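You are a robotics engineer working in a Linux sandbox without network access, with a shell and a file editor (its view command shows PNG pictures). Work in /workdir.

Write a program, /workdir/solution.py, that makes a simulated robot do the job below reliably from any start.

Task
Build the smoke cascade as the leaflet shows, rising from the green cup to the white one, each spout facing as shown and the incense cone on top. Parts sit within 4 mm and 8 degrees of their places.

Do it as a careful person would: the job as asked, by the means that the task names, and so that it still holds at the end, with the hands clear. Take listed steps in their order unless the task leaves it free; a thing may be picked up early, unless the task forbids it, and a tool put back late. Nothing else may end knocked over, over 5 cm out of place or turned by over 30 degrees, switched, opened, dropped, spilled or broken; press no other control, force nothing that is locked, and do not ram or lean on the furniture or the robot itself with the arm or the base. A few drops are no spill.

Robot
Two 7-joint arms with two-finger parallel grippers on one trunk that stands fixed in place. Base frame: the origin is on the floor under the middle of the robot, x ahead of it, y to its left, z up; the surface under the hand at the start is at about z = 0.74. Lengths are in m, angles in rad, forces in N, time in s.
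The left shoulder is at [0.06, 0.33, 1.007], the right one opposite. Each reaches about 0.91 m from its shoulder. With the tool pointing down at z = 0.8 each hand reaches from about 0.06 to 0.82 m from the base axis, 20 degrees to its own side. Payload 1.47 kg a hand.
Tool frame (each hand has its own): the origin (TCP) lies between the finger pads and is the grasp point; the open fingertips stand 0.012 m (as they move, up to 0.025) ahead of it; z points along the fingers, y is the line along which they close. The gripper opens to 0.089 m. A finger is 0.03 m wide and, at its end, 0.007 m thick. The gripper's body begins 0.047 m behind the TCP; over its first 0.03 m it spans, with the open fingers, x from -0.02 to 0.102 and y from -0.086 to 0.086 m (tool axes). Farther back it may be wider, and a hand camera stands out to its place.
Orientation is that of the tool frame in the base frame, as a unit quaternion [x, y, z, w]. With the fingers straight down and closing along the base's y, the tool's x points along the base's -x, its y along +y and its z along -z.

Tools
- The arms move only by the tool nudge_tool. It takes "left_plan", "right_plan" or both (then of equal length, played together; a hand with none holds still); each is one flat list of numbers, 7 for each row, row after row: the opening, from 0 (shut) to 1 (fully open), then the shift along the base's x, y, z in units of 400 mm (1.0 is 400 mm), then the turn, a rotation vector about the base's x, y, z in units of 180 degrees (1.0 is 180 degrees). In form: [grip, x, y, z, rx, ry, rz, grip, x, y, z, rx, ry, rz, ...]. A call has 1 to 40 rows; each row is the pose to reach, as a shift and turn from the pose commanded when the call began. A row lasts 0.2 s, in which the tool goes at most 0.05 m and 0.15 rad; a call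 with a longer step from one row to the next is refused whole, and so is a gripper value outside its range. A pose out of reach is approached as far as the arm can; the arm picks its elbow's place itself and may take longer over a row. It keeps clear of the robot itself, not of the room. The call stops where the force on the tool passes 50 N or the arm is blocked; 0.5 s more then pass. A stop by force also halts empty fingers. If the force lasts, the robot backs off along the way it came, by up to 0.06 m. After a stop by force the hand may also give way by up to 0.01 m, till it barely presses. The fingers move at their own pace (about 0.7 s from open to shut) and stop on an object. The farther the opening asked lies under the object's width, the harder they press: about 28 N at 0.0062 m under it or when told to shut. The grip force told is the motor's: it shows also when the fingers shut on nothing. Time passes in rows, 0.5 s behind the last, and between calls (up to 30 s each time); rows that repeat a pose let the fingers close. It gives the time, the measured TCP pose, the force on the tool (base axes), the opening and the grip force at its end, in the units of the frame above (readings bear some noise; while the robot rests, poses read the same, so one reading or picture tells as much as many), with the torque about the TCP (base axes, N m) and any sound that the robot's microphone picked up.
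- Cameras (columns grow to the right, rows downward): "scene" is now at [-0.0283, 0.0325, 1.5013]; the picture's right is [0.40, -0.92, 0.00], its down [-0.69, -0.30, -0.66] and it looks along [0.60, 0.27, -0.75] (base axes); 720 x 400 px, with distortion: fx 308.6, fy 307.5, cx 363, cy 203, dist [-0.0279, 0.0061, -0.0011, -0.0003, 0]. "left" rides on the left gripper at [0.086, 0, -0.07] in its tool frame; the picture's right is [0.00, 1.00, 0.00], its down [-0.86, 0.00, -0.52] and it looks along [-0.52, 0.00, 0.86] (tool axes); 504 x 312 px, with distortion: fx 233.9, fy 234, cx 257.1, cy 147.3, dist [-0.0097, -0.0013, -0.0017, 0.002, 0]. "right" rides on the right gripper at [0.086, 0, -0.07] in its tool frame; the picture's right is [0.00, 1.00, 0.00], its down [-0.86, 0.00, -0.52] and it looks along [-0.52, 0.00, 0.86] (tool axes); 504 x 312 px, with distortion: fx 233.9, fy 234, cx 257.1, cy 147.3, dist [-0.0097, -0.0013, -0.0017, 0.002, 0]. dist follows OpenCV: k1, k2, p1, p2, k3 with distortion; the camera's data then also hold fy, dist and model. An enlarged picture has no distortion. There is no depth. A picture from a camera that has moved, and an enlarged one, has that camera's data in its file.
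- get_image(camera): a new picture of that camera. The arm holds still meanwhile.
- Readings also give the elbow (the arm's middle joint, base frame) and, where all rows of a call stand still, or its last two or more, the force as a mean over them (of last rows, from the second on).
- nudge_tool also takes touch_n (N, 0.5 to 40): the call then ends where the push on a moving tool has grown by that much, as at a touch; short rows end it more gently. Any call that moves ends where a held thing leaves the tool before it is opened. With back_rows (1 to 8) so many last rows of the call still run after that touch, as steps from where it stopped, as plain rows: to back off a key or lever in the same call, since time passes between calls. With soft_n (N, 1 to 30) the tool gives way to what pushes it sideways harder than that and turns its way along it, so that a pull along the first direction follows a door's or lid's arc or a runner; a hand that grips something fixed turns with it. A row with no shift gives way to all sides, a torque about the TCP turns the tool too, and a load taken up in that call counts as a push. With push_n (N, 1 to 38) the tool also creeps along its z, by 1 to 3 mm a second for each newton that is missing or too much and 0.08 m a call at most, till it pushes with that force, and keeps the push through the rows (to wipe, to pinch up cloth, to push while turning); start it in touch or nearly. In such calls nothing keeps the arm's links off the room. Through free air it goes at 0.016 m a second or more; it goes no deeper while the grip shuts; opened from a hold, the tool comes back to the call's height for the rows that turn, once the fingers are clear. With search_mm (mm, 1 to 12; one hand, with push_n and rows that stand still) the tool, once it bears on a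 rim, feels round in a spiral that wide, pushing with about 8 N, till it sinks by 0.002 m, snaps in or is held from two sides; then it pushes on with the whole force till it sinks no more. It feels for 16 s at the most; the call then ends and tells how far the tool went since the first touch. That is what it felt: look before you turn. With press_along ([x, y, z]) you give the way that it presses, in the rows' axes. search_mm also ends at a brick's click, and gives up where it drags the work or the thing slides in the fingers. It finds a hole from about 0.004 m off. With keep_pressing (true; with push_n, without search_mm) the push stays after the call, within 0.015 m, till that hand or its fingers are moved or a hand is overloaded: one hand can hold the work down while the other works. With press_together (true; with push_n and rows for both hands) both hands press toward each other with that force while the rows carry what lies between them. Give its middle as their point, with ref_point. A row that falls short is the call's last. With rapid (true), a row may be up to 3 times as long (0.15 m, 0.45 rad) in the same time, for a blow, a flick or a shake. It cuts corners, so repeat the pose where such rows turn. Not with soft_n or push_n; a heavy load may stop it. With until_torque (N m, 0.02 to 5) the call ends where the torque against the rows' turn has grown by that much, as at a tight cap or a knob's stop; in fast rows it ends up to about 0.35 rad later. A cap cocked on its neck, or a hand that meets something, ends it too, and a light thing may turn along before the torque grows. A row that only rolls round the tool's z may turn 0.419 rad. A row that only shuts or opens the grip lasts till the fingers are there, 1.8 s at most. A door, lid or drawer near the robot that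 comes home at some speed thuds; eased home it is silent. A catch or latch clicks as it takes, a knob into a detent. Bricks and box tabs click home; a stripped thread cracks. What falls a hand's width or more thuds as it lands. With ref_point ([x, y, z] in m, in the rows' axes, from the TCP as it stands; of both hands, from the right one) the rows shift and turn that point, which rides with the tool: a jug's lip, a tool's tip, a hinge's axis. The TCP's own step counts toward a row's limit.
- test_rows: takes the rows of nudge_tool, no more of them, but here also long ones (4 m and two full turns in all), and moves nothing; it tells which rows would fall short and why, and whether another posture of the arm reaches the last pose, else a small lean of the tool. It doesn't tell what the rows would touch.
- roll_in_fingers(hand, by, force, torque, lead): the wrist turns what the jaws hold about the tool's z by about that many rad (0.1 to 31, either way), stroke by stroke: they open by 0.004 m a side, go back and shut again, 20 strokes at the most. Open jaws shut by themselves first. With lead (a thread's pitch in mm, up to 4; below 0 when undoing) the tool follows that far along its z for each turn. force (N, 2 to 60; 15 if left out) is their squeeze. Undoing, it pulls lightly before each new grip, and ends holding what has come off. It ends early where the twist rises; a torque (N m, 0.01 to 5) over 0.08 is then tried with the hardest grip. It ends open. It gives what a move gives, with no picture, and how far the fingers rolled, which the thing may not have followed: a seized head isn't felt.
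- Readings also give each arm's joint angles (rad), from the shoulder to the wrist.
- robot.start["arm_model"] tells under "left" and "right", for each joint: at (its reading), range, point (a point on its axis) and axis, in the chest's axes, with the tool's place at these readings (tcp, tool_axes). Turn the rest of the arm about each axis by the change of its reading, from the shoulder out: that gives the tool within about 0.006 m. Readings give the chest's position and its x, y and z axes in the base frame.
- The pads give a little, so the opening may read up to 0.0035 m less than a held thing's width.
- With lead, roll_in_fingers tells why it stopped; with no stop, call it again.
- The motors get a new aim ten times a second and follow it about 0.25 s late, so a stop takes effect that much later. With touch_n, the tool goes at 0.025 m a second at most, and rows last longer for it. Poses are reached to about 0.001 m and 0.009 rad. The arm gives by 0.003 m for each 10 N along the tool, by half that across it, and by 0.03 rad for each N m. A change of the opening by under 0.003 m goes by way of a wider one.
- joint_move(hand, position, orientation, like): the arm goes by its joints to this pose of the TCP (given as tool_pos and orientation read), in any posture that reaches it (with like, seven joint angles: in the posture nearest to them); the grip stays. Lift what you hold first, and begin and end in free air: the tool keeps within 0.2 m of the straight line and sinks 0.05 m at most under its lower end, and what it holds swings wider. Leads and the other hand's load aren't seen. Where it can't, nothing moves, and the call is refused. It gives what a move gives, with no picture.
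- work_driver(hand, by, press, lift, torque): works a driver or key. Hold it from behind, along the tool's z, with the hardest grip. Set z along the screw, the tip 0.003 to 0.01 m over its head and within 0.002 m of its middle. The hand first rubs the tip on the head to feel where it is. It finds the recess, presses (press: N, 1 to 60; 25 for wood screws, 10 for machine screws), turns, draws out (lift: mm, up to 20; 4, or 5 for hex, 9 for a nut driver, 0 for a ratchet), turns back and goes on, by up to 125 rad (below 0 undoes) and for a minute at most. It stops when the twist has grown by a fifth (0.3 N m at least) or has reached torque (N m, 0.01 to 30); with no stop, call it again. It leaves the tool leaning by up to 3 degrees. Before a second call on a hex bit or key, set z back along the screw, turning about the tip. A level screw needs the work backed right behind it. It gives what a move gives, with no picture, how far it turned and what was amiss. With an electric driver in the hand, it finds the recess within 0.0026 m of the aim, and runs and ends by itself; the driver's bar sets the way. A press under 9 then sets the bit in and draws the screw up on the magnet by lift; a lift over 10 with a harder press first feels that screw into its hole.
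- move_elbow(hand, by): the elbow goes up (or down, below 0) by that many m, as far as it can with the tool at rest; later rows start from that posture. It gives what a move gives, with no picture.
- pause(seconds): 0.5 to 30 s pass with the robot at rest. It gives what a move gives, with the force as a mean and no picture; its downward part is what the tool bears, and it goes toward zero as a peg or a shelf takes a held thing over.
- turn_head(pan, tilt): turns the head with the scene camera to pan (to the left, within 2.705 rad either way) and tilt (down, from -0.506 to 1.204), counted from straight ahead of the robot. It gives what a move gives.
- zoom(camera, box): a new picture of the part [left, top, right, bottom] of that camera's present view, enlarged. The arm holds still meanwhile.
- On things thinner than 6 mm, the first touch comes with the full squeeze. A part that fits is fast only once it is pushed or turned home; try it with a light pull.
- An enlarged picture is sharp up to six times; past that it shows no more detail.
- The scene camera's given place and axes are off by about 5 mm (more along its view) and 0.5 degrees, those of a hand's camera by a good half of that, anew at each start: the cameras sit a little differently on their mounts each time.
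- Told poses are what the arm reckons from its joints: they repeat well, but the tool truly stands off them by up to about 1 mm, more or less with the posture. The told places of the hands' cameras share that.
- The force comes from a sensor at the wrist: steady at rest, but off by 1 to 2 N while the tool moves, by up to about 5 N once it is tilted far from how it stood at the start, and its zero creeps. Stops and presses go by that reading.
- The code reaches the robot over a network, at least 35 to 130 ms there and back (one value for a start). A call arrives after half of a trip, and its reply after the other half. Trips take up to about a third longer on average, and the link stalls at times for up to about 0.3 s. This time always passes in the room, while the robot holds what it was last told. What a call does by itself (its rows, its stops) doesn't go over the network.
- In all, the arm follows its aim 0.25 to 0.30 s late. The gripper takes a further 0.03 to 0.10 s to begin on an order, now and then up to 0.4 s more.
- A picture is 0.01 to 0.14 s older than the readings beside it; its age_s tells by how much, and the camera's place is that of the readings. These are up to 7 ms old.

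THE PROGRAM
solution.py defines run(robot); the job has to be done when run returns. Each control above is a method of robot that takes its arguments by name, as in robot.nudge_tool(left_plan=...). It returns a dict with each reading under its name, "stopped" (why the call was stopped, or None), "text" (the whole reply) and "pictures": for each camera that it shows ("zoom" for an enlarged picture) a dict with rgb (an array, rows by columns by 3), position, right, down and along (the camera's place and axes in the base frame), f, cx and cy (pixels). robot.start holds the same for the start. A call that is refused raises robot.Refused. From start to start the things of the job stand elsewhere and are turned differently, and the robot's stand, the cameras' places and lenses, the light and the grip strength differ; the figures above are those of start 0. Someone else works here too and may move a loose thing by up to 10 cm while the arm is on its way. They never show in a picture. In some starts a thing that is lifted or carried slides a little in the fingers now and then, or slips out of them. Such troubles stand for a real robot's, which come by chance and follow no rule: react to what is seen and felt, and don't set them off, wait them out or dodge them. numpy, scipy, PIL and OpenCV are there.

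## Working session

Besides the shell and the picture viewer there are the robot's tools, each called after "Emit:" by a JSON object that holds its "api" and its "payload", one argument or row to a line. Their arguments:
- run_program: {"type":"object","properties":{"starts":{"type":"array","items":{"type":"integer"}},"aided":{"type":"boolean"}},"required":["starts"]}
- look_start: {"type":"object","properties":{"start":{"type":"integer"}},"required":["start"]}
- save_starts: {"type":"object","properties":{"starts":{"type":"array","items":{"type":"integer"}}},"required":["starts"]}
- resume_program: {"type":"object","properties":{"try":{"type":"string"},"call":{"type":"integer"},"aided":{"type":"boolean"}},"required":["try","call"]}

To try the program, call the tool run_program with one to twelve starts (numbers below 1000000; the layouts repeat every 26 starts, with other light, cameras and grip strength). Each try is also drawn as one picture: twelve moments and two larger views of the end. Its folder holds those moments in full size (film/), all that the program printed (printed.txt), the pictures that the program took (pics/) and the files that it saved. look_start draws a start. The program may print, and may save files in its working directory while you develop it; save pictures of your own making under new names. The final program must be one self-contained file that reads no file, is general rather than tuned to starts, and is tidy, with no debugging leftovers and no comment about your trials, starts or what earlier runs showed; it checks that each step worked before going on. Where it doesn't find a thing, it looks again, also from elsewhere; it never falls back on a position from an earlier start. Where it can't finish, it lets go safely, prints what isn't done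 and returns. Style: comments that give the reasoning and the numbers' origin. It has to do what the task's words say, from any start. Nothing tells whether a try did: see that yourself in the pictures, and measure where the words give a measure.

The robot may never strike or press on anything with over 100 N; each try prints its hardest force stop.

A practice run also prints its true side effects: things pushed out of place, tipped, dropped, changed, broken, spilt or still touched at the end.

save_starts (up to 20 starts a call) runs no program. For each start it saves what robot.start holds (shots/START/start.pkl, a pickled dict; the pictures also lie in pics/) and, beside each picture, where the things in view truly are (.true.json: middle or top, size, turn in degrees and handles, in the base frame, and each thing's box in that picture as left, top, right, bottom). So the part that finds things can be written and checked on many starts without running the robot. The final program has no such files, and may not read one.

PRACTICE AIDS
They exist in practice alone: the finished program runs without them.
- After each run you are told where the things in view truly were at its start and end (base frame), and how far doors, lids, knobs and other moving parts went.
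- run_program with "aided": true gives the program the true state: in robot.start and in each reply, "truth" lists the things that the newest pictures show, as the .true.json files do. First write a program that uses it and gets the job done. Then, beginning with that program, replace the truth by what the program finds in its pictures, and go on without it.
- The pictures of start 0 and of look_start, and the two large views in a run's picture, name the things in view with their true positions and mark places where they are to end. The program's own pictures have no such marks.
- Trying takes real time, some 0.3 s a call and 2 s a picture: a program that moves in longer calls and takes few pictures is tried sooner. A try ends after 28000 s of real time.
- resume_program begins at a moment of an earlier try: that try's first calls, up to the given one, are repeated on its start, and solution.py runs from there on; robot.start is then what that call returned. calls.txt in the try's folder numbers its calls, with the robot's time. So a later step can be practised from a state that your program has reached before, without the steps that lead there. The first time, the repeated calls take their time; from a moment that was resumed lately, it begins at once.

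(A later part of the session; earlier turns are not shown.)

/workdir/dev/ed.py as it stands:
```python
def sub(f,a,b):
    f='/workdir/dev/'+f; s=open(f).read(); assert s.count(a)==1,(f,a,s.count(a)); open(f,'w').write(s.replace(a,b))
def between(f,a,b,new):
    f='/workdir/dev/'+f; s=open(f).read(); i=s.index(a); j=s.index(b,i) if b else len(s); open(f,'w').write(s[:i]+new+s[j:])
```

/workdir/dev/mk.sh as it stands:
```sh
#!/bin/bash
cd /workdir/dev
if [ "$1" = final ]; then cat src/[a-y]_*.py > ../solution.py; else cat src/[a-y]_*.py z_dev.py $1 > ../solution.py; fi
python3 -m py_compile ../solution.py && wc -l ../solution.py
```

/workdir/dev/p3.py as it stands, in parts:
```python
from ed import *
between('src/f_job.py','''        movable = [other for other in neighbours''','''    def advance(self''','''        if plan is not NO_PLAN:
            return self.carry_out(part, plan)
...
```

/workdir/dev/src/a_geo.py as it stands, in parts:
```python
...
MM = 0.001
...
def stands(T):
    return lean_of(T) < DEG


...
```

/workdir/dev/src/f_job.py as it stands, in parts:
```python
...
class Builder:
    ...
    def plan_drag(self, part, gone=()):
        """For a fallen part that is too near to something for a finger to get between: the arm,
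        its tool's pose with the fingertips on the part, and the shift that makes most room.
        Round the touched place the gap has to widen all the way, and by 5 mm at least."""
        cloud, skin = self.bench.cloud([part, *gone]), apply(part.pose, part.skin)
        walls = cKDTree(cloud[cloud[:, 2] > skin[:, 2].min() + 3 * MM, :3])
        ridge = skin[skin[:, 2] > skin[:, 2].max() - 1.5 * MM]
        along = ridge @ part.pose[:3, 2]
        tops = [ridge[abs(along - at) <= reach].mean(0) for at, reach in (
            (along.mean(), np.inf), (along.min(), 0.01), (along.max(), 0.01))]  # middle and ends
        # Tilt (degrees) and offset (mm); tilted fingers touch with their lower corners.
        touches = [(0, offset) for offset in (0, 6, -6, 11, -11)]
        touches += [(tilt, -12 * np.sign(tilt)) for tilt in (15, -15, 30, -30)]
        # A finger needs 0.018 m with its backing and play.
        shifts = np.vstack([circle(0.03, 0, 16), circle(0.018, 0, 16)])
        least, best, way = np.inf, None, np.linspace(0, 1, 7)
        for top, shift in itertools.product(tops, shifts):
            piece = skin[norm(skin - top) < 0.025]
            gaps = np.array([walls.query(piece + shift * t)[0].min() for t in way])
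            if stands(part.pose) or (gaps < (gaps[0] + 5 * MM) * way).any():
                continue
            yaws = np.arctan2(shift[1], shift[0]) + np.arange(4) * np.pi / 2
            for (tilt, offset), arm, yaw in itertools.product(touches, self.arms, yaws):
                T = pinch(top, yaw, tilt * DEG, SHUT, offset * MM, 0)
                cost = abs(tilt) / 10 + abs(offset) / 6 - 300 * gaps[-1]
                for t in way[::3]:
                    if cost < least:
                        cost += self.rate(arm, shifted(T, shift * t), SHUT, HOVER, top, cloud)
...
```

Emit:
{"api": "run_program", "payload": {
  "starts": [140,141,142,143,144,145,146,147,148,149,150,151]
}}

```text
start 140: the program ran to its end; ended at 423 s after 331 calls; force stops 0; side effects: none; picture: runs/057_start140/film.png
truly, at the start (base frame, m): black basin middle [0.497, -0.009, 0.753], turned -179.0 degrees; shortest stem middle [0.471, 0.181, 0.773], turned -79.0 degrees; green spouted cup middle [0.343, -0.058, 0.756], turned 72.0 degrees; short stem middle [0.453, 0.271, 0.785], turned -79.0 degrees; yellow spouted cup middle [0.369, 0.219, 0.756], turned 109.0 degrees; long stem middle [0.48, 0.136, 0.797], turned -79.0 degrees; blue spouted cup middle [0.435, -0.27, 0.756], turned -36.0 degrees; longest stem middle [0.462, 0.226, 0.809], turned -79.0 degrees; white spouted cup middle [0.693, 0.349, 0.756], turned 98.0 degrees; brass cone collar middle [0.296, -0.298, 0.753], turned -179.0 degrees; incense cone middle [0.328, -0.178, 0.758], turned 10.0 degrees; stem holder middle [0.467, 0.204, 0.752], turned -79.0 degrees; leaflet middle [0.708, -0.002, 0.873], turned -92.0 degrees
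truly, at the end (base frame, m): black basin middle [0.497, -0.009, 0.753], turned -179.0 degrees; shortest stem middle [0.453, 0.008, 0.773], turned -89.0 degrees; green spouted cup middle [0.453, 0.014, 0.803], turned 90.0 degrees; short stem middle [0.497, 0.009, 0.785], turned 1.0 degrees; yellow spouted cup middle [0.49, 0.009, 0.827], turned -179.0 degrees; long stem middle [0.498, -0.035, 0.797], turned -179.0 degrees; blue spouted cup middle [0.498, -0.029, 0.851], turned 91.0 degrees; longest stem middle [0.542, -0.034, 0.809], turned -89.0 degrees; white spouted cup middle [0.536, -0.034, 0.875], turned -178.0 degrees; brass cone collar middle [0.542, -0.035, 0.89], turned -155.0 degrees; incense cone middle [0.543, -0.035, 0.916], turned 33.0 degrees
The smoke cascade is built.

start 141: the program ran to its end; ended at 478 s after 349 calls; force stops 0; side effects: none; picture: runs/057_start141/film.png
truly, at the start (base frame, m): black basin middle [0.695, 0.015, 0.753], turned -90.0 degrees; shortest stem middle [0.728, 0.229, 0.773], turned -80.0 degrees; green spouted cup middle [0.754, -0.293, 0.756], turned 16.0 degrees; short stem middle [0.712, 0.32, 0.785], turned -80.0 degrees; yellow spouted cup middle [0.526, 0.104, 0.756], turned -53.0 degrees; long stem middle [0.737, 0.184, 0.797], turned -80.0 degrees; blue spouted cup middle [0.7, -0.145, 0.756], turned 84.0 degrees; longest stem middle [0.72, 0.274, 0.809], turned -80.0 degrees; white spouted cup middle [0.615, 0.222, 0.756], turned 103.0 degrees; brass cone collar middle [0.659, -0.267, 0.753], turned 118.0 degrees; incense cone middle [0.557, -0.096, 0.758], turned -37.0 degrees; raw paste bar middle [0.455, 0.845, 0.746], turned -90.0 degrees; raw paste bar middle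 [0.502, 0.845, 0.746], turned -90.0 degrees; raw paste bar middle [0.549, 0.845, 0.746], turned -90.0 degrees; raw paste bar middle [0.596, 0.845, 0.746], turned -90.0 degrees; wooden punch middle [0.645, 0.845, 0.756], turned -90.0 degrees
truly, at the end (base frame, m): black basin middle [0.695, 0.015, 0.753], turned -90.0 degrees; shortest stem middle [0.677, -0.029, 0.773], turned 0.0 degrees; green spouted cup middle [0.67, -0.028, 0.803], turned -180.0 degrees; short stem middle [0.677, 0.015, 0.785], turned -89.0 degrees; yellow spouted cup middle [0.677, 0.009, 0.827], turned -87.0 degrees; long stem middle [0.721, 0.015, 0.797], turned -1.0 degrees; blue spouted cup middle [0.715, 0.015, 0.851], turned 179.0 degrees; longest stem middle [0.721, 0.059, 0.809], turned -90.0 degrees; white spouted cup middle [0.721, 0.053, 0.875], turned -91.0 degrees; brass cone collar middle [0.722, 0.059, 0.89], turned 140.0 degrees; incense cone middle [0.722, 0.059, 0.916], turned -14.0 degrees
The smoke cascade is built.

start 142: the program ran to its end; ended at 481 s after 336 calls; force stops 0; side effects: none; picture: runs/057_start142/film.png
truly, at the start (base frame, m): black basin middle [0.554, 0.107, 0.753], turned -150.0 degrees; shortest stem middle [0.673, 0.326, 0.773], turned -87.0 degrees; green spouted cup middle [0.638, -0.226, 0.756], turned -13.0 degrees; short stem middle [0.669, 0.418, 0.785], turned -87.0 degrees; yellow spouted cup middle [0.542, 0.342, 0.756], turned 75.0 degrees; long stem middle [0.675, 0.28, 0.797], turned -87.0 degrees; blue spouted cup middle [0.543, -0.294, 0.756], turned -128.0 degrees; longest stem middle [0.671, 0.372, 0.809], turned -87.0 degrees; white spouted cup middle [0.502, 0.461, 0.756], turned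 50.0 degrees; brass cone collar middle [0.509, -0.167, 0.753], turned 0.0 degrees; incense cone middle [0.707, -0.037, 0.758], turned 84.0 degrees; stem holder middle [0.672, 0.349, 0.752], turned -87.0 degrees; leaflet middle [0.844, 0.216, 0.873], turned -89.0 degrees
truly, at the end (base frame, m): black basin middle [0.554, 0.107, 0.753], turned -150.0 degrees; shortest stem middle [0.507, 0.1, 0.773], turned -149.0 degrees; green spouted cup middle [0.504, 0.106, 0.803], turned 121.0 degrees; short stem middle [0.545, 0.122, 0.785], turned -149.0 degrees; yellow spouted cup middle [0.54, 0.119, 0.827], turned -149.0 degrees; long stem middle [0.567, 0.084, 0.797], turned 120.0 degrees; blue spouted cup middle [0.564, 0.09, 0.851], turned 120.0 degrees; longest stem middle [0.606, 0.107, 0.809], turned -60.0 degrees; white spouted cup middle [0.6, 0.103, 0.875], turned -150.0 degrees; brass cone collar middle [0.605, 0.106, 0.89], turned 30.0 degrees; incense cone middle [0.605, 0.107, 0.916], turned 115.0 degrees
The smoke cascade is built.

start 143: the program ran to its end; ended at 482 s after 330 calls; force stops 0; side effects: none; picture: runs/057_start143/film.png
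truly, at the start (base frame, m): black basin middle [0.632, 0.025, 0.753], turned -99.0 degrees; shortest stem middle [0.714, 0.228, 0.773], turned -85.0 degrees; green spouted cup middle [0.672, -0.267, 0.756], turned -158.0 degrees; short stem middle [0.706, 0.32, 0.785], turned -85.0 degrees; yellow spouted cup middle [0.637, -0.154, 0.756], turned 85.0 degrees; long stem middle [0.718, 0.182, 0.797], turned -85.0 degrees; blue spouted cup middle [0.686, -0.406, 0.756], turned -172.0 degrees; longest stem middle [0.71, 0.274, 0.809], turned -85.0 degrees; white spouted cup middle [0.571, 0.186, 0.756], turned 119.0 degrees; brass cone collar middle [0.475, -0.169, 0.753], turned -53.0 degrees; incense cone middle [0.781, 0.016, 0.758], turned 59.0 degrees; raw paste bar middle [0.455, 0.845, 0.746], turned -90.0 degrees; raw paste bar middle [0.502, 0.845, 0.746], turned -90.0 degrees
truly, at the end (base frame, m): black basin middle [0.632, 0.025, 0.753], turned -99.0 degrees; shortest stem middle [0.607, -0.015, 0.773], turned -99.0 degrees; green spouted cup middle [0.602, -0.014, 0.803], turned 171.0 degrees; short stem middle [0.614, 0.028, 0.785], turned 81.0 degrees; yellow spouted cup middle [0.613, 0.022, 0.827], turned -98.0 degrees; long stem middle [0.658, 0.021, 0.797], turned -99.0 degrees; blue spouted cup middle [0.652, 0.022, 0.851], turned 171.0 degrees; longest stem middle [0.665, 0.064, 0.809], turned -9.0 degrees; white spouted cup middle [0.664, 0.058, 0.875], turned -99.0 degrees; brass cone collar middle [0.666, 0.065, 0.89], turned -14.0 degrees; incense cone middle [0.666, 0.064, 0.916], turned 49.0 degrees
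The smoke cascade is built.

start 144: the program ran to its end; ended at 548 s after 370 calls; force stops 0; side effects: none; picture: runs/057_start144/film.png
truly, at the start (base frame, m): black basin middle [0.621, 0.029, 0.753], turned -100.0 degrees; shortest stem middle [0.643, 0.226, 0.773], turned -93.0 degrees; green spouted cup middle [0.538, -0.281, 0.756], turned -101.0 degrees; short stem middle [0.647, 0.318, 0.785], turned -93.0 degrees; yellow spouted cup middle [0.546, 0.205, 0.756], turned -115.0 degrees; long stem middle [0.641, 0.18, 0.797], turned -93.0 degrees; blue spouted cup middle [0.508, -0.163, 0.756], turned -79.0 degrees; longest stem middle [0.645, 0.272, 0.809], turned -93.0 degrees; white spouted cup middle [0.485, 0.356, 0.756], turned 86.0 degrees; brass cone collar middle [0.736, -0.212, 0.753], turned -61.0 degrees; incense cone middle [0.654, -0.364, 0.758], turned 103.0 degrees; raw paste bar middle [0.452, 0.845, 0.746], turned -90.0 degrees; raw paste bar middle [0.499, 0.845, 0.746], turned -90.0 degrees; raw paste bar middle [0.405, 0.845, 0.746], turned -90.0 degrees; raw paste bar middle [0.546, 0.845, 0.746], turned -90.0 degrees; wooden punch middle [0.595, 0.845, 0.756], turned -90.0 degrees
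truly, at the end (base frame, m): black basin middle [0.62, 0.029, 0.753], turned -101.0 degrees; shortest stem middle [0.595, -0.011, 0.773], turned -100.0 degrees; green spouted cup middle [0.589, -0.01, 0.803], turned 170.0 degrees; short stem middle [0.603, 0.032, 0.785], turned -100.0 degrees; yellow spouted cup middle [0.601, 0.026, 0.827], turned -100.0 degrees; long stem middle [0.646, 0.024, 0.797], turned 169.0 degrees; blue spouted cup middle [0.64, 0.025, 0.851], turned 169.0 degrees; longest stem middle [0.654, 0.067, 0.809], turned -10.0 degrees; white spouted cup middle [0.653, 0.061, 0.875], turned -100.0 degrees; brass cone collar middle [0.654, 0.067, 0.89], turned -27.0 degrees; incense cone middle [0.655, 0.068, 0.916], turned 138.0 degrees
Trying again: the blue cup has slipped out of the fingers.
The smoke cascade is built.

start 145: the program ran to its end; ended at 572 s after 388 calls; force stops 0; side effects: none; picture: runs/057_start145/film.png
truly, at the start (base frame, m): black basin middle [0.696, 0.088, 0.753], turned -98.0 degrees; shortest stem middle [0.724, 0.328, 0.773], turned -88.0 degrees; green spouted cup middle [0.679, -0.193, 0.756], turned 151.0 degrees; short stem middle [0.721, 0.42, 0.785], turned -88.0 degrees; yellow spouted cup middle [0.53, 0.026, 0.756], turned -172.0 degrees; long stem middle [0.725, 0.282, 0.797], turned -88.0 degrees; blue spouted cup middle [0.701, -0.089, 0.756], turned 115.0 degrees; longest stem middle [0.723, 0.374, 0.809], turned -88.0 degrees; white spouted cup middle [0.592, 0.44, 0.756], turned 19.0 degrees; brass cone collar middle [0.525, -0.045, 0.753], turned -169.0 degrees; incense cone middle [0.768, -0.117, 0.758], turned 129.0 degrees; raw paste bar middle [0.455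, 0.895, 0.746], turned -90.0 degrees; raw paste bar middle [0.502, 0.895, 0.746], turned -90.0 degrees; raw paste bar middle [0.549, 0.895, 0.746], turned -90.0 degrees
truly, at the end (base frame, m): black basin middle [0.696, 0.088, 0.753], turned -98.0 degrees; green spouted cup middle [0.665, 0.048, 0.803], turned 171.0 degrees; short stem middle [0.678, 0.09, 0.785], turned -98.0 degrees; yellow spouted cup middle [0.678, 0.084, 0.827], turned -98.0 degrees; long stem middle [0.722, 0.084, 0.797], turned -98.0 degrees; blue spouted cup middle [0.716, 0.085, 0.851], turned 172.0 degrees; longest stem middle [0.728, 0.128, 0.809], turned 82.0 degrees; white spouted cup middle [0.727, 0.122, 0.875], turned -97.0 degrees; brass cone collar middle [0.729, 0.127, 0.89], turned -109.0 degrees; incense cone middle [0.729, 0.127, 0.916], turned 143.0 degrees
Trying again: the white cup has slipped out of the fingers.
The smoke cascade is built.

start 146: the program ran to its end; ended at 410 s after 320 calls; force stops 0; side effects: none; picture: runs/057_start146/film.png
truly, at the start (base frame, m): black basin middle [0.503, 0.448, 0.753], turned -34.0 degrees; shortest stem middle [0.378, 0.659, 0.773], turned -47.0 degrees; green spouted cup middle [0.658, 0.103, 0.756], turned -71.0 degrees; short stem middle [0.315, 0.726, 0.785], turned -47.0 degrees; yellow spouted cup middle [0.364, 0.352, 0.756], turned 57.0 degrees; long stem middle [0.409, 0.625, 0.797], turned -47.0 degrees; blue spouted cup middle [0.656, 0.342, 0.756], turned -63.0 degrees; longest stem middle [0.346, 0.692, 0.809], turned -47.0 degrees; white spouted cup middle [0.246, 0.659, 0.756], turned 97.0 degrees; brass cone collar middle [0.704, 0.176, 0.753], turned 45.0 degrees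; incense cone middle [0.543, 0.234, 0.758], turned 168.0 degrees; stem holder middle [0.362, 0.675, 0.752], turned -47.0 degrees; leaflet middle [0.636, 0.649, 0.873], turned -46.0 degrees
truly, at the end (base frame, m): black basin middle [0.503, 0.448, 0.753], turned -34.0 degrees; shortest stem middle [0.529, 0.408, 0.773], turned -34.0 degrees; green spouted cup middle [0.525, 0.403, 0.803], turned -124.0 degrees; short stem middle [0.492, 0.433, 0.785], turned 146.0 degrees; yellow spouted cup middle [0.498, 0.429, 0.827], turned -34.0 degrees; long stem middle [0.517, 0.469, 0.797], turned 56.0 degrees; blue spouted cup middle [0.514, 0.463, 0.851], turned -124.0 degrees; longest stem middle [0.481, 0.493, 0.809], turned 56.0 degrees; white spouted cup middle [0.486, 0.49, 0.875], turned -34.0 degrees; brass cone collar middle [0.482, 0.493, 0.89], turned 79.0 degrees; incense cone middle [0.482, 0.493, 0.916], turned -159.0 degrees; stem holder middle [0.362, 0.675, 0.752], turned -47.0 degrees
The smoke cascade is built.

start 147: the program ran to its end; ended at 455 s after 326 calls; force stops 0; side effects: none; picture: runs/057_start147/film.png
truly, at the start (base frame, m): black basin middle [0.646, 0.095, 0.753], turned -88.0 degrees; shortest stem middle [0.689, 0.3, 0.773], turned -108.0 degrees; green spouted cup middle [0.698, -0.049, 0.756], turned -9.0 degrees; short stem middle [0.716, 0.388, 0.785], turned -108.0 degrees; yellow spouted cup middle [0.489, 0.388, 0.756], turned 158.0 degrees; long stem middle [0.675, 0.256, 0.797], turned -108.0 degrees; blue spouted cup middle [0.673, -0.21, 0.756], turned -83.0 degrees; longest stem middle [0.702, 0.344, 0.809], turned -108.0 degrees; white spouted cup middle [0.478, 0.128,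 0.756], turned -53.0 degrees; brass cone collar middle [0.478, -0.322, 0.753], turned 123.0 degrees; incense cone middle [0.715, -0.116, 0.758], turned 122.0 degrees; raw paste bar middle [0.405, 0.895, 0.746], turned -90.0 degrees; raw paste bar middle [0.452, 0.895, 0.746], turned -90.0 degrees; raw paste bar middle [0.499, 0.895, 0.746], turned -90.0 degrees
truly, at the end (base frame, m): black basin middle [0.646, 0.095, 0.753], turned -88.0 degrees; shortest stem middle [0.629, 0.051, 0.773], turned -88.0 degrees; green spouted cup middle [0.623, 0.051, 0.803], turned -178.0 degrees; short stem middle [0.628, 0.094, 0.785], turned -88.0 degrees; yellow spouted cup middle [0.629, 0.088, 0.827], turned -89.0 degrees; long stem middle [0.672, 0.096, 0.797], turned -179.0 degrees; blue spouted cup middle [0.666, 0.095, 0.851], turned -179.0 degrees; longest stem middle [0.671, 0.14, 0.809], turned 2.0 degrees; white spouted cup middle [0.671, 0.134, 0.875], turned -88.0 degrees; brass cone collar middle [0.671, 0.14, 0.89], turned 169.0 degrees; incense cone middle [0.672, 0.141, 0.916], turned 150.0 degrees
The smoke cascade is built.

start 148: the program ran to its end; ended at 466 s after 347 calls; force stops 0; side effects: none; picture: runs/057_start148/film.png
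truly, at the start (base frame, m): black basin middle [0.563, 0.091, 0.753], turned -6.0 degrees; shortest stem middle [0.81, 0.261, 0.773], turned -73.0 degrees; green spouted cup middle [0.539, -0.311, 0.756], turned 82.0 degrees; short stem middle [0.783, 0.349, 0.785], turned -73.0 degrees; yellow spouted cup middle [0.545, 0.43, 0.756], turned -169.0 degrees; long stem middle [0.823, 0.217, 0.797], turned -73.0 degrees; blue spouted cup middle [0.491, -0.088, 0.756], turned -57.0 degrees; longest stem middle [0.797, 0.305, 0.809], turned -73.0 degrees; white spouted cup middle [0.498, 0.322, 0.756], turned -78.0 degrees; brass cone collar middle [0.493, -0.22, 0.753], turned 153.0 degrees; incense cone middle [0.6, -0.059, 0.758], turned 154.0 degrees; leaflet middle [0.776, -0.059, 0.873], turned -91.0 degrees
truly, at the end (base frame, m): black basin middle [0.563, 0.091, 0.753], turned -6.0 degrees; shortest stem middle [0.605, 0.069, 0.773], turned -96.0 degrees; green spouted cup middle [0.605, 0.063, 0.803], turned -96.0 degrees; short stem middle [0.561, 0.073, 0.785], turned -96.0 degrees; yellow spouted cup middle [0.567, 0.073, 0.827], turned -5.0 degrees; long stem middle [0.565, 0.117, 0.797], turned 174.0 degrees; blue spouted cup middle [0.565, 0.111, 0.851], turned -96.0 degrees; longest stem middle [0.522, 0.122, 0.809], turned -95.0 degrees; white spouted cup middle [0.528, 0.121, 0.875], turned -5.0 degrees; brass cone collar middle [0.522, 0.121, 0.89], turned -168.0 degrees; incense cone middle [0.522, 0.122, 0.916], turned 172.0 degrees
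The smoke cascade is built.

start 149: the program ran to its end; ended at 454 s after 330 calls; force stops 0; side effects: none; picture: runs/057_start149/film.png
truly, at the start (base frame, m): black basin middle [0.499, 0.483, 0.753], turned 54.0 degrees; shortest stem middle [0.413, 0.673, 0.773], turned -46.0 degrees; green spouted cup middle [0.617, 0.137, 0.756], turned -179.0 degrees; short stem middle [0.349, 0.739, 0.785], turned -46.0 degrees; long stem middle [0.445, 0.639, 0.797], turned -46.0 degrees; blue spouted cup middle [0.34, 0.389, 0.756], turned -146.0 degrees; longest stem middle [0.381, 0.706, 0.809], turned -46.0 degrees; white spouted cup middle [0.285, 0.442, 0.756], turned -136.0 degrees; brass cone collar middle [0.612, 0.256, 0.753], turned -19.0 degrees; incense cone middle [0.785, 0.267, 0.758], turned -31.0 degrees; stem holder middle [0.397, 0.689, 0.752], turned -46.0 degrees; leaflet middle [0.659, 0.628, 0.873], turned -46.0 degrees
truly, at the end (base frame, m): black basin middle [0.499, 0.483, 0.753], turned 54.0 degrees; shortest stem middle [0.539, 0.509, 0.773], turned -36.0 degrees; green spouted cup middle [0.544, 0.505, 0.803], turned -36.0 degrees; short stem middle [0.514, 0.473, 0.785], turned 54.0 degrees; yellow spouted cup middle [0.518, 0.478, 0.827], turned 54.0 degrees; long stem middle [0.478, 0.499, 0.797], turned 145.0 degrees; blue spouted cup middle [0.483, 0.496, 0.851], turned -35.0 degrees; longest stem middle [0.452, 0.463, 0.809], turned 55.0 degrees; white spouted cup middle [0.456, 0.468, 0.875], turned 55.0 degrees; brass cone collar middle [0.453, 0.463, 0.89], turned 21.0 degrees; incense cone middle [0.453, 0.463, 0.916], turned 0.0 degrees; stem holder middle [0.397, 0.689, 0.752], turned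 -46.0 degrees
The smoke cascade is built.

start 150: the program ran to its end; ended at 461 s after 331 calls; force stops 0; side effects: none; picture: runs/057_start150/film.png
truly, at the start (base frame, m): black basin middle [0.602, -0.078, 0.753], turned -96.0 degrees; shortest stem middle [0.66, 0.213, 0.773], turned -95.0 degrees; green spouted cup middle [0.505, 0.086, 0.756], turned -149.0 degrees; short stem middle [0.668, 0.305, 0.785], turned -95.0 degrees; yellow spouted cup middle [0.432, 0.312, 0.756], turned 47.0 degrees; long stem middle [0.656, 0.167, 0.797], turned -95.0 degrees; blue spouted cup middle [0.609, -0.301, 0.756], turned 160.0 degrees; longest stem middle [0.664, 0.259, 0.809], turned -95.0 degrees; white spouted cup middle [0.582, 0.402, 0.756], turned 152.0 degrees; brass cone collar middle [0.456, -0.037, 0.753], turned -3.0 degrees; incense cone middle [0.49, -0.239, 0.758], turned 38.0 degrees; stem holder middle [0.662, 0.236, 0.752], turned -95.0 degrees
truly, at the end (base frame, m): black basin middle [0.602, -0.078, 0.753], turned -96.0 degrees; shortest stem middle [0.58, -0.12, 0.773], turned -96.0 degrees; green spouted cup middle [0.574, -0.119, 0.803], turned 174.0 degrees; short stem middle [0.585, -0.076, 0.785], turned -96.0 degrees; yellow spouted cup middle [0.584, -0.082, 0.827], turned -96.0 degrees; long stem middle [0.628, -0.08, 0.797], turned -6.0 degrees; blue spouted cup middle [0.623, -0.079, 0.851], turned 174.0 degrees; longest stem middle [0.633, -0.037, 0.809], turned -5.0 degrees; white spouted cup middle [0.632, -0.042, 0.875], turned -96.0 degrees; brass cone collar middle [0.634, -0.036, 0.89], turned -9.0 degrees; incense cone middle [0.634, -0.036, 0.916], turned 54.0 degrees
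The smoke cascade is built.

start 151: the program ran to its end; ended at 414 s after 320 calls; force stops 0; side effects: none; picture: runs/057_start151/film.png
truly, at the start (base frame, m): black basin middle [0.494, 0.442, 0.753], turned -136.0 degrees; shortest stem middle [0.383, 0.6, 0.773], turned -11.0 degrees; green spouted cup middle [0.444, 0.26, 0.756], turned 87.0 degrees; short stem middle [0.293, 0.619, 0.785], turned -11.0 degrees; yellow spouted cup middle [0.317, 0.408, 0.756], turned -175.0 degrees; long stem middle [0.428, 0.591, 0.797], turned -11.0 degrees; blue spouted cup middle [0.707, 0.142, 0.756], turned -171.0 degrees; longest stem middle [0.338, 0.609, 0.809], turned -11.0 degrees; white spouted cup middle [0.211, 0.523, 0.756], turned -86.0 degrees; brass cone collar middle [0.659, 0.249, 0.753], turned -49.0 degrees; incense cone middle [0.78, 0.357, 0.758], turned -99.0 degrees; stem holder middle [0.36, 0.605, 0.752], turned -11.0 degrees
truly, at the end (base frame, m): black basin middle [0.494, 0.442, 0.753], turned -136.0 degrees; shortest stem middle [0.449, 0.425, 0.773], turned -46.0 degrees; green spouted cup middle [0.445, 0.429, 0.803], turned 134.0 degrees; short stem middle [0.481, 0.455, 0.785], turned 45.0 degrees; yellow spouted cup middle [0.477, 0.451, 0.827], turned -137.0 degrees; long stem middle [0.512, 0.423, 0.797], turned -136.0 degrees; blue spouted cup middle [0.508, 0.427, 0.851], turned 134.0 degrees; longest stem middle [0.543, 0.454, 0.809], turned 44.0 degrees; white spouted cup middle [0.539, 0.45, 0.875], turned -138.0 degrees; brass cone collar middle [0.543, 0.454, 0.89], turned -28.0 degrees; incense cone middle [0.543, 0.454, 0.916], turned -33.0 degrees; stem holder middle [0.36, 0.605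, 0.752], turned -11.0 degrees
The smoke cascade is built.
```

```bash
cd /workdir/dev; cp ../solution.py final_v3.py; ls ../runs/057_start145
```

```text
calls.txt
film
film.png
pics
printed.txt
solution.py
```

View /workdir/runs/057_start145/film.png

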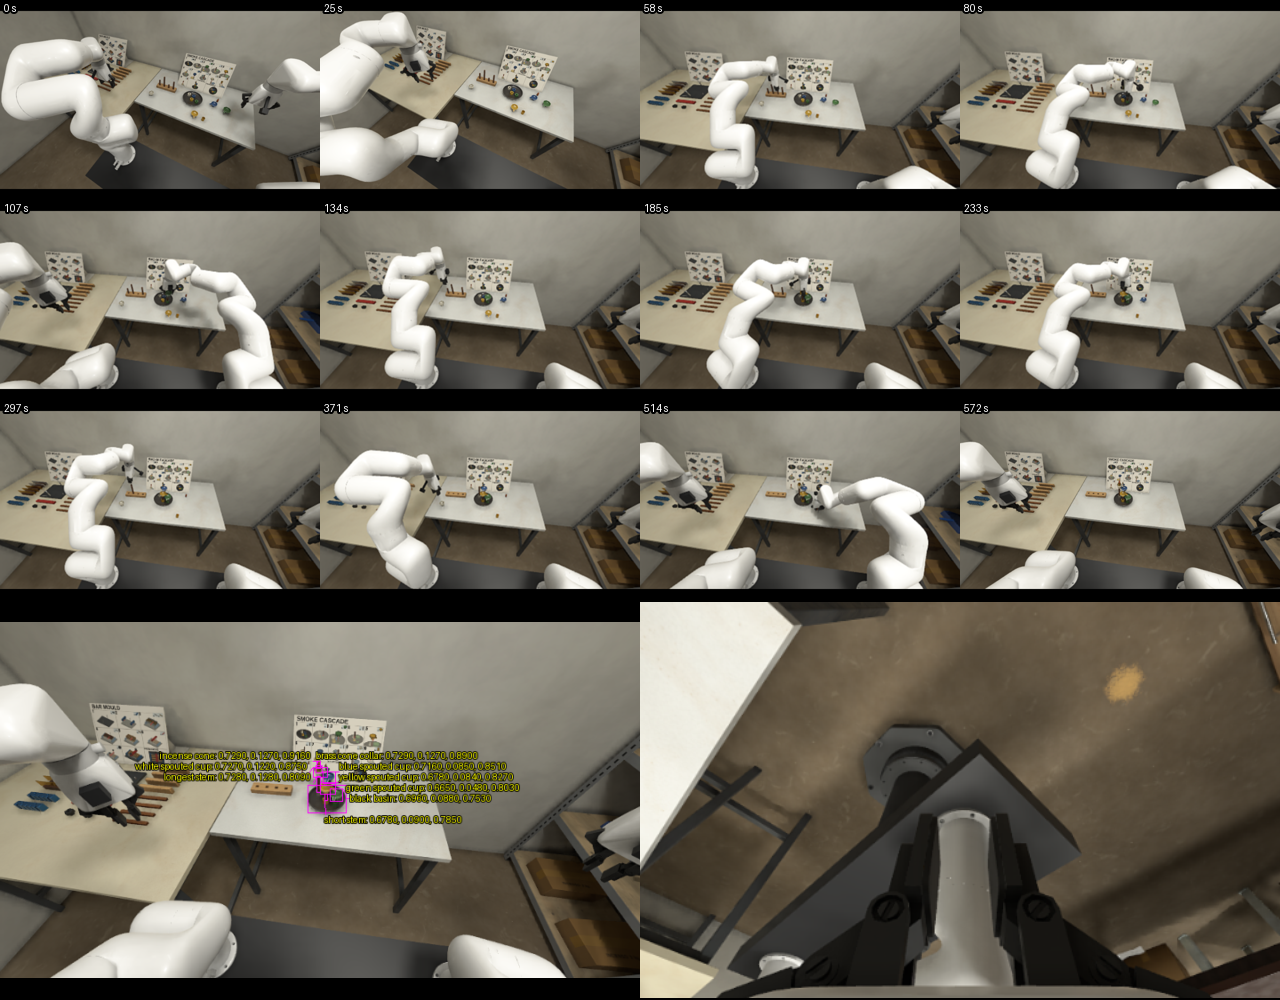

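```bash
cd /workdir/dev; python3 - <<'E'
from ed import *
sub('src/f_job.py','''        Round the touched place the gap has to widen all the way, and by 5 mm at least."""
''','''        Round the touched place the gap has to widen all the way, and by 5 mm at least."""
        if stands(part.pose):
            return None
''')
sub('src/f_job.py','if stands(part.pose) or (gaps < (gaps[0] + 5 * MM) * way).any():','if (gaps < (gaps[0] + 5 * MM) * way).any():')
E
sed -i 's/^SEED=21/SEED=22/' x11.py; ./mk.sh x11.py
```

```text
2373 ../solution.py
```

Emit:
{"api": "run_program", "payload": {
  "starts": [152,153,154,155,156,157,158],
  "aided": true
}}

```text
start 152: the program ran to its end; ended at 736 s after 444 calls; force stops 0; side effects: none; picture: runs/058_start152/film.png
truly, at the start (base frame, m): black basin middle [0.563, -0.119, 0.753], turned -69.0 degrees; shortest stem middle [0.655, 0.221, 0.773], turned -87.0 degrees; green spouted cup middle [0.386, -0.089, 0.756], turned 97.0 degrees; short stem middle [0.65, 0.312, 0.785], turned -87.0 degrees; yellow spouted cup middle [0.487, 0.418, 0.756], turned -136.0 degrees; long stem middle [0.657, 0.175, 0.797], turned -87.0 degrees; blue spouted cup middle [0.509, -0.285, 0.756], turned -116.0 degrees; longest stem middle [0.653, 0.266, 0.809], turned -87.0 degrees; white spouted cup middle [0.442, 0.205, 0.756], turned -178.0 degrees; brass cone collar middle [0.664, -0.348, 0.753], turned -99.0 degrees; incense cone middle [0.717, -0.32, 0.758], turned -82.0 degrees; raw paste bar middle [0.355, 0.845, 0.746], turned -90.0 degrees; raw paste bar middle [0.402, 0.845, 0.746], turned -90.0 degrees; raw paste bar middle [0.449, 0.845, 0.746], turned -90.0 degrees; raw paste bar middle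 [0.496, 0.845, 0.746], turned -90.0 degrees; wooden punch middle [0.545, 0.845, 0.756], turned -90.0 degrees
truly, at the end (base frame, m): black basin middle [0.563, -0.119, 0.753], turned -69.0 degrees; shortest stem middle [0.561, -0.167, 0.773], turned -69.0 degrees; green spouted cup middle [0.556, -0.169, 0.803], turned -159.0 degrees; short stem middle [0.546, -0.126, 0.785], turned 111.0 degrees; yellow spouted cup middle [0.549, -0.132, 0.827], turned -69.0 degrees; long stem middle [0.587, -0.11, 0.797], turned -69.0 degrees; blue spouted cup middle [0.581, -0.112, 0.851], turned -160.0 degrees; longest stem middle [0.571, -0.069, 0.809], turned 21.0 degrees; white spouted cup middle [0.574, -0.075, 0.875], turned -70.0 degrees; brass cone collar middle [0.572, -0.069, 0.89], turned -78.0 degrees; incense cone middle [0.573, -0.069, 0.916], turned -61.0 degrees
[736s] The smoke cascade is built.

start 153: the program ran to its end; ended at 812 s after 481 calls; force stops 0; side effects: none; picture: runs/058_start153/film.png
truly, at the start (base frame, m): black basin middle [0.705, 0.091, 0.753], turned -83.0 degrees; shortest stem middle [0.735, 0.309, 0.773], turned -78.0 degrees; green spouted cup middle [0.746, -0.263, 0.756], turned 122.0 degrees; short stem middle [0.715, 0.399, 0.785], turned -78.0 degrees; yellow spouted cup middle [0.538, 0.296, 0.756], turned -109.0 degrees; long stem middle [0.744, 0.264, 0.797], turned -78.0 degrees; blue spouted cup middle [0.627, -0.092, 0.756], turned 9.0 degrees; longest stem middle [0.725, 0.354, 0.809], turned -78.0 degrees; white spouted cup middle [0.625, 0.246, 0.756], turned -164.0 degrees; brass cone collar middle [0.707, -0.058, 0.753], turned 2.0 degrees; incense cone middle [0.568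, -0.051, 0.758], turned -88.0 degrees; stem holder middle [0.73, 0.331, 0.752], turned -78.0 degrees
truly, at the end (base frame, m): black basin middle [0.705, 0.091, 0.753], turned -84.0 degrees; shortest stem middle [0.692, 0.046, 0.773], turned -83.0 degrees; green spouted cup middle [0.686, 0.045, 0.803], turned -173.0 degrees; short stem middle [0.687, 0.089, 0.785], turned 97.0 degrees; yellow spouted cup middle [0.688, 0.083, 0.827], turned -83.0 degrees; long stem middle [0.73, 0.094, 0.797], turned -83.0 degrees; blue spouted cup middle [0.724, 0.093, 0.851], turned -173.0 degrees; longest stem middle [0.726, 0.138, 0.809], turned 6.0 degrees; white spouted cup middle [0.727, 0.132, 0.875], turned -82.0 degrees; brass cone collar middle [0.726, 0.138, 0.89], turned 46.0 degrees; incense cone middle [0.727, 0.137, 0.916], turned -91.0 degrees
[547s] Trying again: the fingers shut to 18.5 mm and missed the collar.
[811s] The smoke cascade is built.

start 154: the program ran to its end; ended at 670 s after 420 calls; force stops 0; side effects: none; picture: runs/058_start154/film.png
truly, at the start (base frame, m): black basin middle [0.585, 0.048, 0.753], turned 97.0 degrees; shortest stem middle [0.733, 0.189, 0.773], turned -87.0 degrees; green spouted cup middle [0.713, -0.296, 0.756], turned 134.0 degrees; short stem middle [0.727, 0.281, 0.785], turned -87.0 degrees; yellow spouted cup middle [0.706, -0.113, 0.756], turned -92.0 degrees; long stem middle [0.736, 0.143, 0.797], turned -87.0 degrees; blue spouted cup middle [0.547, -0.13, 0.756], turned 4.0 degrees; longest stem middle [0.73, 0.235, 0.809], turned -87.0 degrees; white spouted cup middle [0.699, 0.404, 0.756], turned 136.0 degrees; brass cone collar middle [0.802, -0.365, 0.753],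 turned 157.0 degrees; incense cone middle [0.664, -0.184, 0.758], turned 175.0 degrees; raw paste bar middle [0.455, 0.845, 0.746], turned -90.0 degrees; raw paste bar middle [0.502, 0.845, 0.746], turned -90.0 degrees; raw paste bar middle [0.549, 0.845, 0.746], turned -90.0 degrees; raw paste bar middle [0.596, 0.845, 0.746], turned -90.0 degrees; wooden punch middle [0.645, 0.845, 0.756], turned -90.0 degrees
truly, at the end (base frame, m): black basin middle [0.584, 0.048, 0.753], turned 97.0 degrees; shortest stem middle [0.597, 0.094, 0.773], turned -83.0 degrees; green spouted cup middle [0.603, 0.095, 0.803], turned 8.0 degrees; short stem middle [0.602, 0.05, 0.785], turned -83.0 degrees; yellow spouted cup middle [0.602, 0.056, 0.827], turned 97.0 degrees; long stem middle [0.559, 0.045, 0.797], turned -173.0 degrees; blue spouted cup middle [0.565, 0.046, 0.851], turned 6.0 degrees; longest stem middle [0.564, 0.001, 0.809], turned -174.0 degrees; white spouted cup middle [0.563, 0.008, 0.875], turned 96.0 degrees; brass cone collar middle [0.565, 0.002, 0.89], turned -174.0 degrees; incense cone middle [0.565, 0.002, 0.916], turned -155.0 degrees
[115s] Trying again: the green cup has slipped out of the fingers.
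[670s] The smoke cascade is built.

start 155: the program ran to its end; ended at 824 s after 477 calls; force stops 0; side effects: none; picture: runs/058_start155/film.png
truly, at the start (base frame, m): black basin middle [0.589, 0.069, 0.753], turned -89.0 degrees; shortest stem middle [0.645, 0.285, 0.773], turned -86.0 degrees; green spouted cup middle [0.617, -0.126, 0.756], turned 43.0 degrees; short stem middle [0.638, 0.377, 0.785], turned -86.0 degrees; yellow spouted cup middle [0.449, -0.138, 0.756], turned -63.0 degrees; long stem middle [0.649, 0.239, 0.797], turned -86.0 degrees; blue spouted cup middle [0.467, -0.28, 0.756], turned 37.0 degrees; longest stem middle [0.642, 0.331, 0.809], turned -86.0 degrees; white spouted cup middle [0.551, 0.301, 0.756], turned 135.0 degrees; brass cone collar middle [0.382, 0.083, 0.753], turned 121.0 degrees; incense cone middle [0.521, -0.073, 0.758], turned -158.0 degrees; stem holder middle [0.643, 0.308, 0.752], turned -86.0 degrees; leaflet middle [0.798, 0.183, 0.873], turned -91.0 degrees
truly, at the end (base frame, m): black basin middle [0.589, 0.069, 0.753], turned -89.0 degrees; shortest stem middle [0.572, 0.025, 0.773], turned -88.0 degrees; green spouted cup middle [0.566, 0.025, 0.803], turned -178.0 degrees; short stem middle [0.571, 0.068, 0.785], turned -89.0 degrees; yellow spouted cup middle [0.572, 0.062, 0.827], turned -89.0 degrees; long stem middle [0.615, 0.07, 0.797], turned 1.0 degrees; blue spouted cup middle [0.609, 0.069, 0.851], turned -178.0 degrees; longest stem middle [0.614, 0.114, 0.809], turned 1.0 degrees; white spouted cup middle [0.614, 0.108, 0.875], turned -89.0 degrees; brass cone collar middle [0.4, 0.001, 0.753], turned 88.0 degrees; incense cone middle [0.568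, 0.003, 0.755], turned 76.0 degrees
[654s] Trying again: no room can be made to get at the incense cone.
[669s] Trying again: no room can be made to get at the incense cone.
[686s] Trying again: no room can be made to get at the incense cone.
[702s] Trying again: no room can be made to get at the incense cone.
[718s] Trying again: no room can be made to get at the incense cone.
[792s] Trying again: no room can be made to get at the incense cone.
[807s] Stopped: no room can be made to get at the incense cone.
[824s] Not fitted: collar, incense cone.

start 156: the program ran to its end; ended at 978 s after 547 calls; force stops 0; side effects: none; picture: runs/058_start156/film.png
truly, at the start (base frame, m): black basin middle [0.582, 0.11, 0.753], turned -92.0 degrees; shortest stem middle [0.599, 0.296, 0.773], turned -105.0 degrees; green spouted cup middle [0.565, -0.131, 0.756], turned 117.0 degrees; short stem middle [0.623, 0.385, 0.785], turned -105.0 degrees; yellow spouted cup middle [0.446, 0.294, 0.756], turned -80.0 degrees; long stem middle [0.587, 0.252, 0.797], turned -105.0 degrees; blue spouted cup middle [0.419, 0.118, 0.756], turned 107.0 degrees; longest stem middle [0.611, 0.341, 0.809], turned -105.0 degrees; white spouted cup middle [0.497, 0.437, 0.756], turned -11.0 degrees; brass cone collar middle [0.772, -0.238, 0.753], turned 175.0 degrees; incense cone middle [0.539, -0.019, 0.758], turned 172.0 degrees; leaflet middle [0.8, 0.086, 0.873], turned -86.0 degrees; stem holder middle [0.605, 0.319, 0.752], turned -105.0 degrees
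truly, at the end (base frame, m): black basin middle [0.582, 0.11, 0.753], turned -92.0 degrees; shortest stem middle [0.562, 0.066, 0.773], turned -92.0 degrees; green spouted cup middle [0.556, 0.066, 0.803], turned 178.0 degrees; short stem middle [0.564, 0.11, 0.785], turned -92.0 degrees; yellow spouted cup middle [0.564, 0.104, 0.827], turned -92.0 degrees; long stem middle [0.608, 0.109, 0.797], turned 178.0 degrees; blue spouted cup middle [0.602, 0.109, 0.851], turned 178.0 degrees; longest stem middle [0.609, 0.153, 0.809], turned -91.0 degrees; white spouted cup middle [0.609, 0.147, 0.875], turned -92.0 degrees; brass cone collar middle [0.61, 0.154, 0.89], turned -141.0 degrees; incense cone middle [0.61, 0.154, 0.916], turned -12.0 degrees
[978s] The smoke cascade is built.

start 157: the program ran to its end; ended at 1673 s after 671 calls; force stops 0; side effects: none; picture: runs/058_start157/film.png
truly, at the start (base frame, m): black basin middle [0.533, 0.076, 0.753], turned 177.0 degrees; shortest stem middle [0.689, 0.221, 0.773], turned -84.0 degrees; green spouted cup middle [0.474, -0.322, 0.756], turned -121.0 degrees; short stem middle [0.68, 0.312, 0.785], turned -84.0 degrees; yellow spouted cup middle [0.691, 0.082, 0.756], turned -146.0 degrees; long stem middle [0.693, 0.175, 0.797], turned -84.0 degrees; blue spouted cup middle [0.478, -0.15, 0.756], turned -138.0 degrees; longest stem middle [0.684, 0.267, 0.809], turned -84.0 degrees; white spouted cup middle [0.77, 0.301, 0.756], turned -88.0 degrees; brass cone collar middle [0.589, -0.097, 0.753], turned 38.0 degrees; incense cone middle [0.704, -0.149, 0.758], turned -106.0 degrees; raw paste bar middle [0.452, 0.845, 0.746], turned -90.0 degrees; raw paste bar middle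 [0.405, 0.845, 0.746], turned -90.0 degrees; raw paste bar middle [0.499, 0.845, 0.746], turned -90.0 degrees; raw paste bar middle [0.546, 0.845, 0.746], turned -90.0 degrees; wooden punch middle [0.595, 0.845, 0.756], turned -90.0 degrees
truly, at the end (base frame, m): black basin middle [0.533, 0.076, 0.753], turned 177.0 degrees; shortest stem middle [0.49, 0.097, 0.773], turned -93.0 degrees; green spouted cup middle [0.49, 0.103, 0.803], turned 88.0 degrees; short stem middle [0.534, 0.094, 0.785], turned -3.0 degrees; yellow spouted cup middle [0.528, 0.095, 0.827], turned 177.0 degrees; long stem middle [0.532, 0.05, 0.797], turned 177.0 degrees; blue spouted cup middle [0.532, 0.056, 0.851], turned 87.0 degrees; longest stem middle [0.445, -0.141, 0.746], turned 19.0 degrees; white spouted cup middle [0.77, 0.301, 0.756], turned -88.0 degrees; brass cone collar middle [0.589, -0.097, 0.753], turned 38.0 degrees; incense cone middle [0.704, -0.149, 0.758], turned -106.0 degrees; leaflet middle [0.864, 0.015, 0.873], turned -90.0 degrees; stem holder middle [0.687, 0.244, 0.752], turned -84.0 degrees
[113s] Trying again: the green cup has slipped out of the fingers.
[664s] Trying again: the longest stem is not to be seen.
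[939s] Trying again: the longest stem is not to be seen.
[1146s] Trying again: the longest stem is not to be seen.
[1445s] Trying again: the longest stem is not to be seen.
[1650s] Trying again: the right arm: it fell short.
[1653s] Trying again: the right arm: it fell short.
[1656s] Stopped: the right arm: it fell short.
[1667s] Trying again: the right arm: it fell short.
[1670s] Trying again: the right arm: it fell short.
[1673s] The arm is not parked: the right arm: it fell short.
[1673s] Not fitted: longest stem, white cup, collar, incense cone.

start 158: the program ran to its end; ended at 903 s after 486 calls; force stops 0; side effects: none; picture: runs/058_start158/film.png
truly, at the start (base frame, m): black basin middle [0.673, -0.003, 0.753], turned -168.0 degrees; shortest stem middle [0.734, 0.214, 0.773], turned -58.0 degrees; green spouted cup middle [0.611, -0.187, 0.756], turned -101.0 degrees; short stem middle [0.685, 0.293, 0.785], turned -58.0 degrees; yellow spouted cup middle [0.553, 0.23, 0.756], turned 165.0 degrees; long stem middle [0.758, 0.175, 0.797], turned -58.0 degrees; blue spouted cup middle [0.513, -0.295, 0.756], turned 1.0 degrees; longest stem middle [0.709, 0.254, 0.809], turned -58.0 degrees; white spouted cup middle [0.485, 0.025, 0.756], turned -123.0 degrees; brass cone collar middle [0.501, -0.174, 0.753], turned 120.0 degrees; incense cone middle [0.732, -0.158, 0.758], turned -73.0 degrees; raw paste bar middle [0.455, 0.845, 0.746], turned -90.0 degrees; raw paste bar middle [0.502, 0.845, 0.746], turned -90.0 degrees; raw paste bar middle [0.549, 0.845, 0.746], turned -90.0 degrees; raw paste bar middle [0.596, 0.845, 0.746], turned -90.0 degrees; wooden punch middle [0.645, 0.845, 0.756], turned -90.0 degrees
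truly, at the end (base frame, m): black basin middle [0.673, -0.003, 0.753], turned -168.0 degrees; shortest stem middle [0.627, 0.006, 0.773], turned -80.0 degrees; green spouted cup middle [0.626, 0.012, 0.803], turned 100.0 degrees; short stem middle [0.67, 0.014, 0.785], turned -78.0 degrees; yellow spouted cup middle [0.664, 0.013, 0.827], turned -167.0 degrees; long stem middle [0.678, -0.029, 0.797], turned -78.0 degrees; blue spouted cup middle [0.677, -0.023, 0.851], turned 102.0 degrees; longest stem middle [0.722, -0.02, 0.809], turned -78.0 degrees; white spouted cup middle [0.716, -0.021, 0.875], turned -168.0 degrees; brass cone collar middle [0.722, -0.02, 0.89], turned -173.0 degrees; incense cone middle [0.723, -0.019, 0.916], turned -60.0 degrees
[903s] The smoke cascade is built.
```

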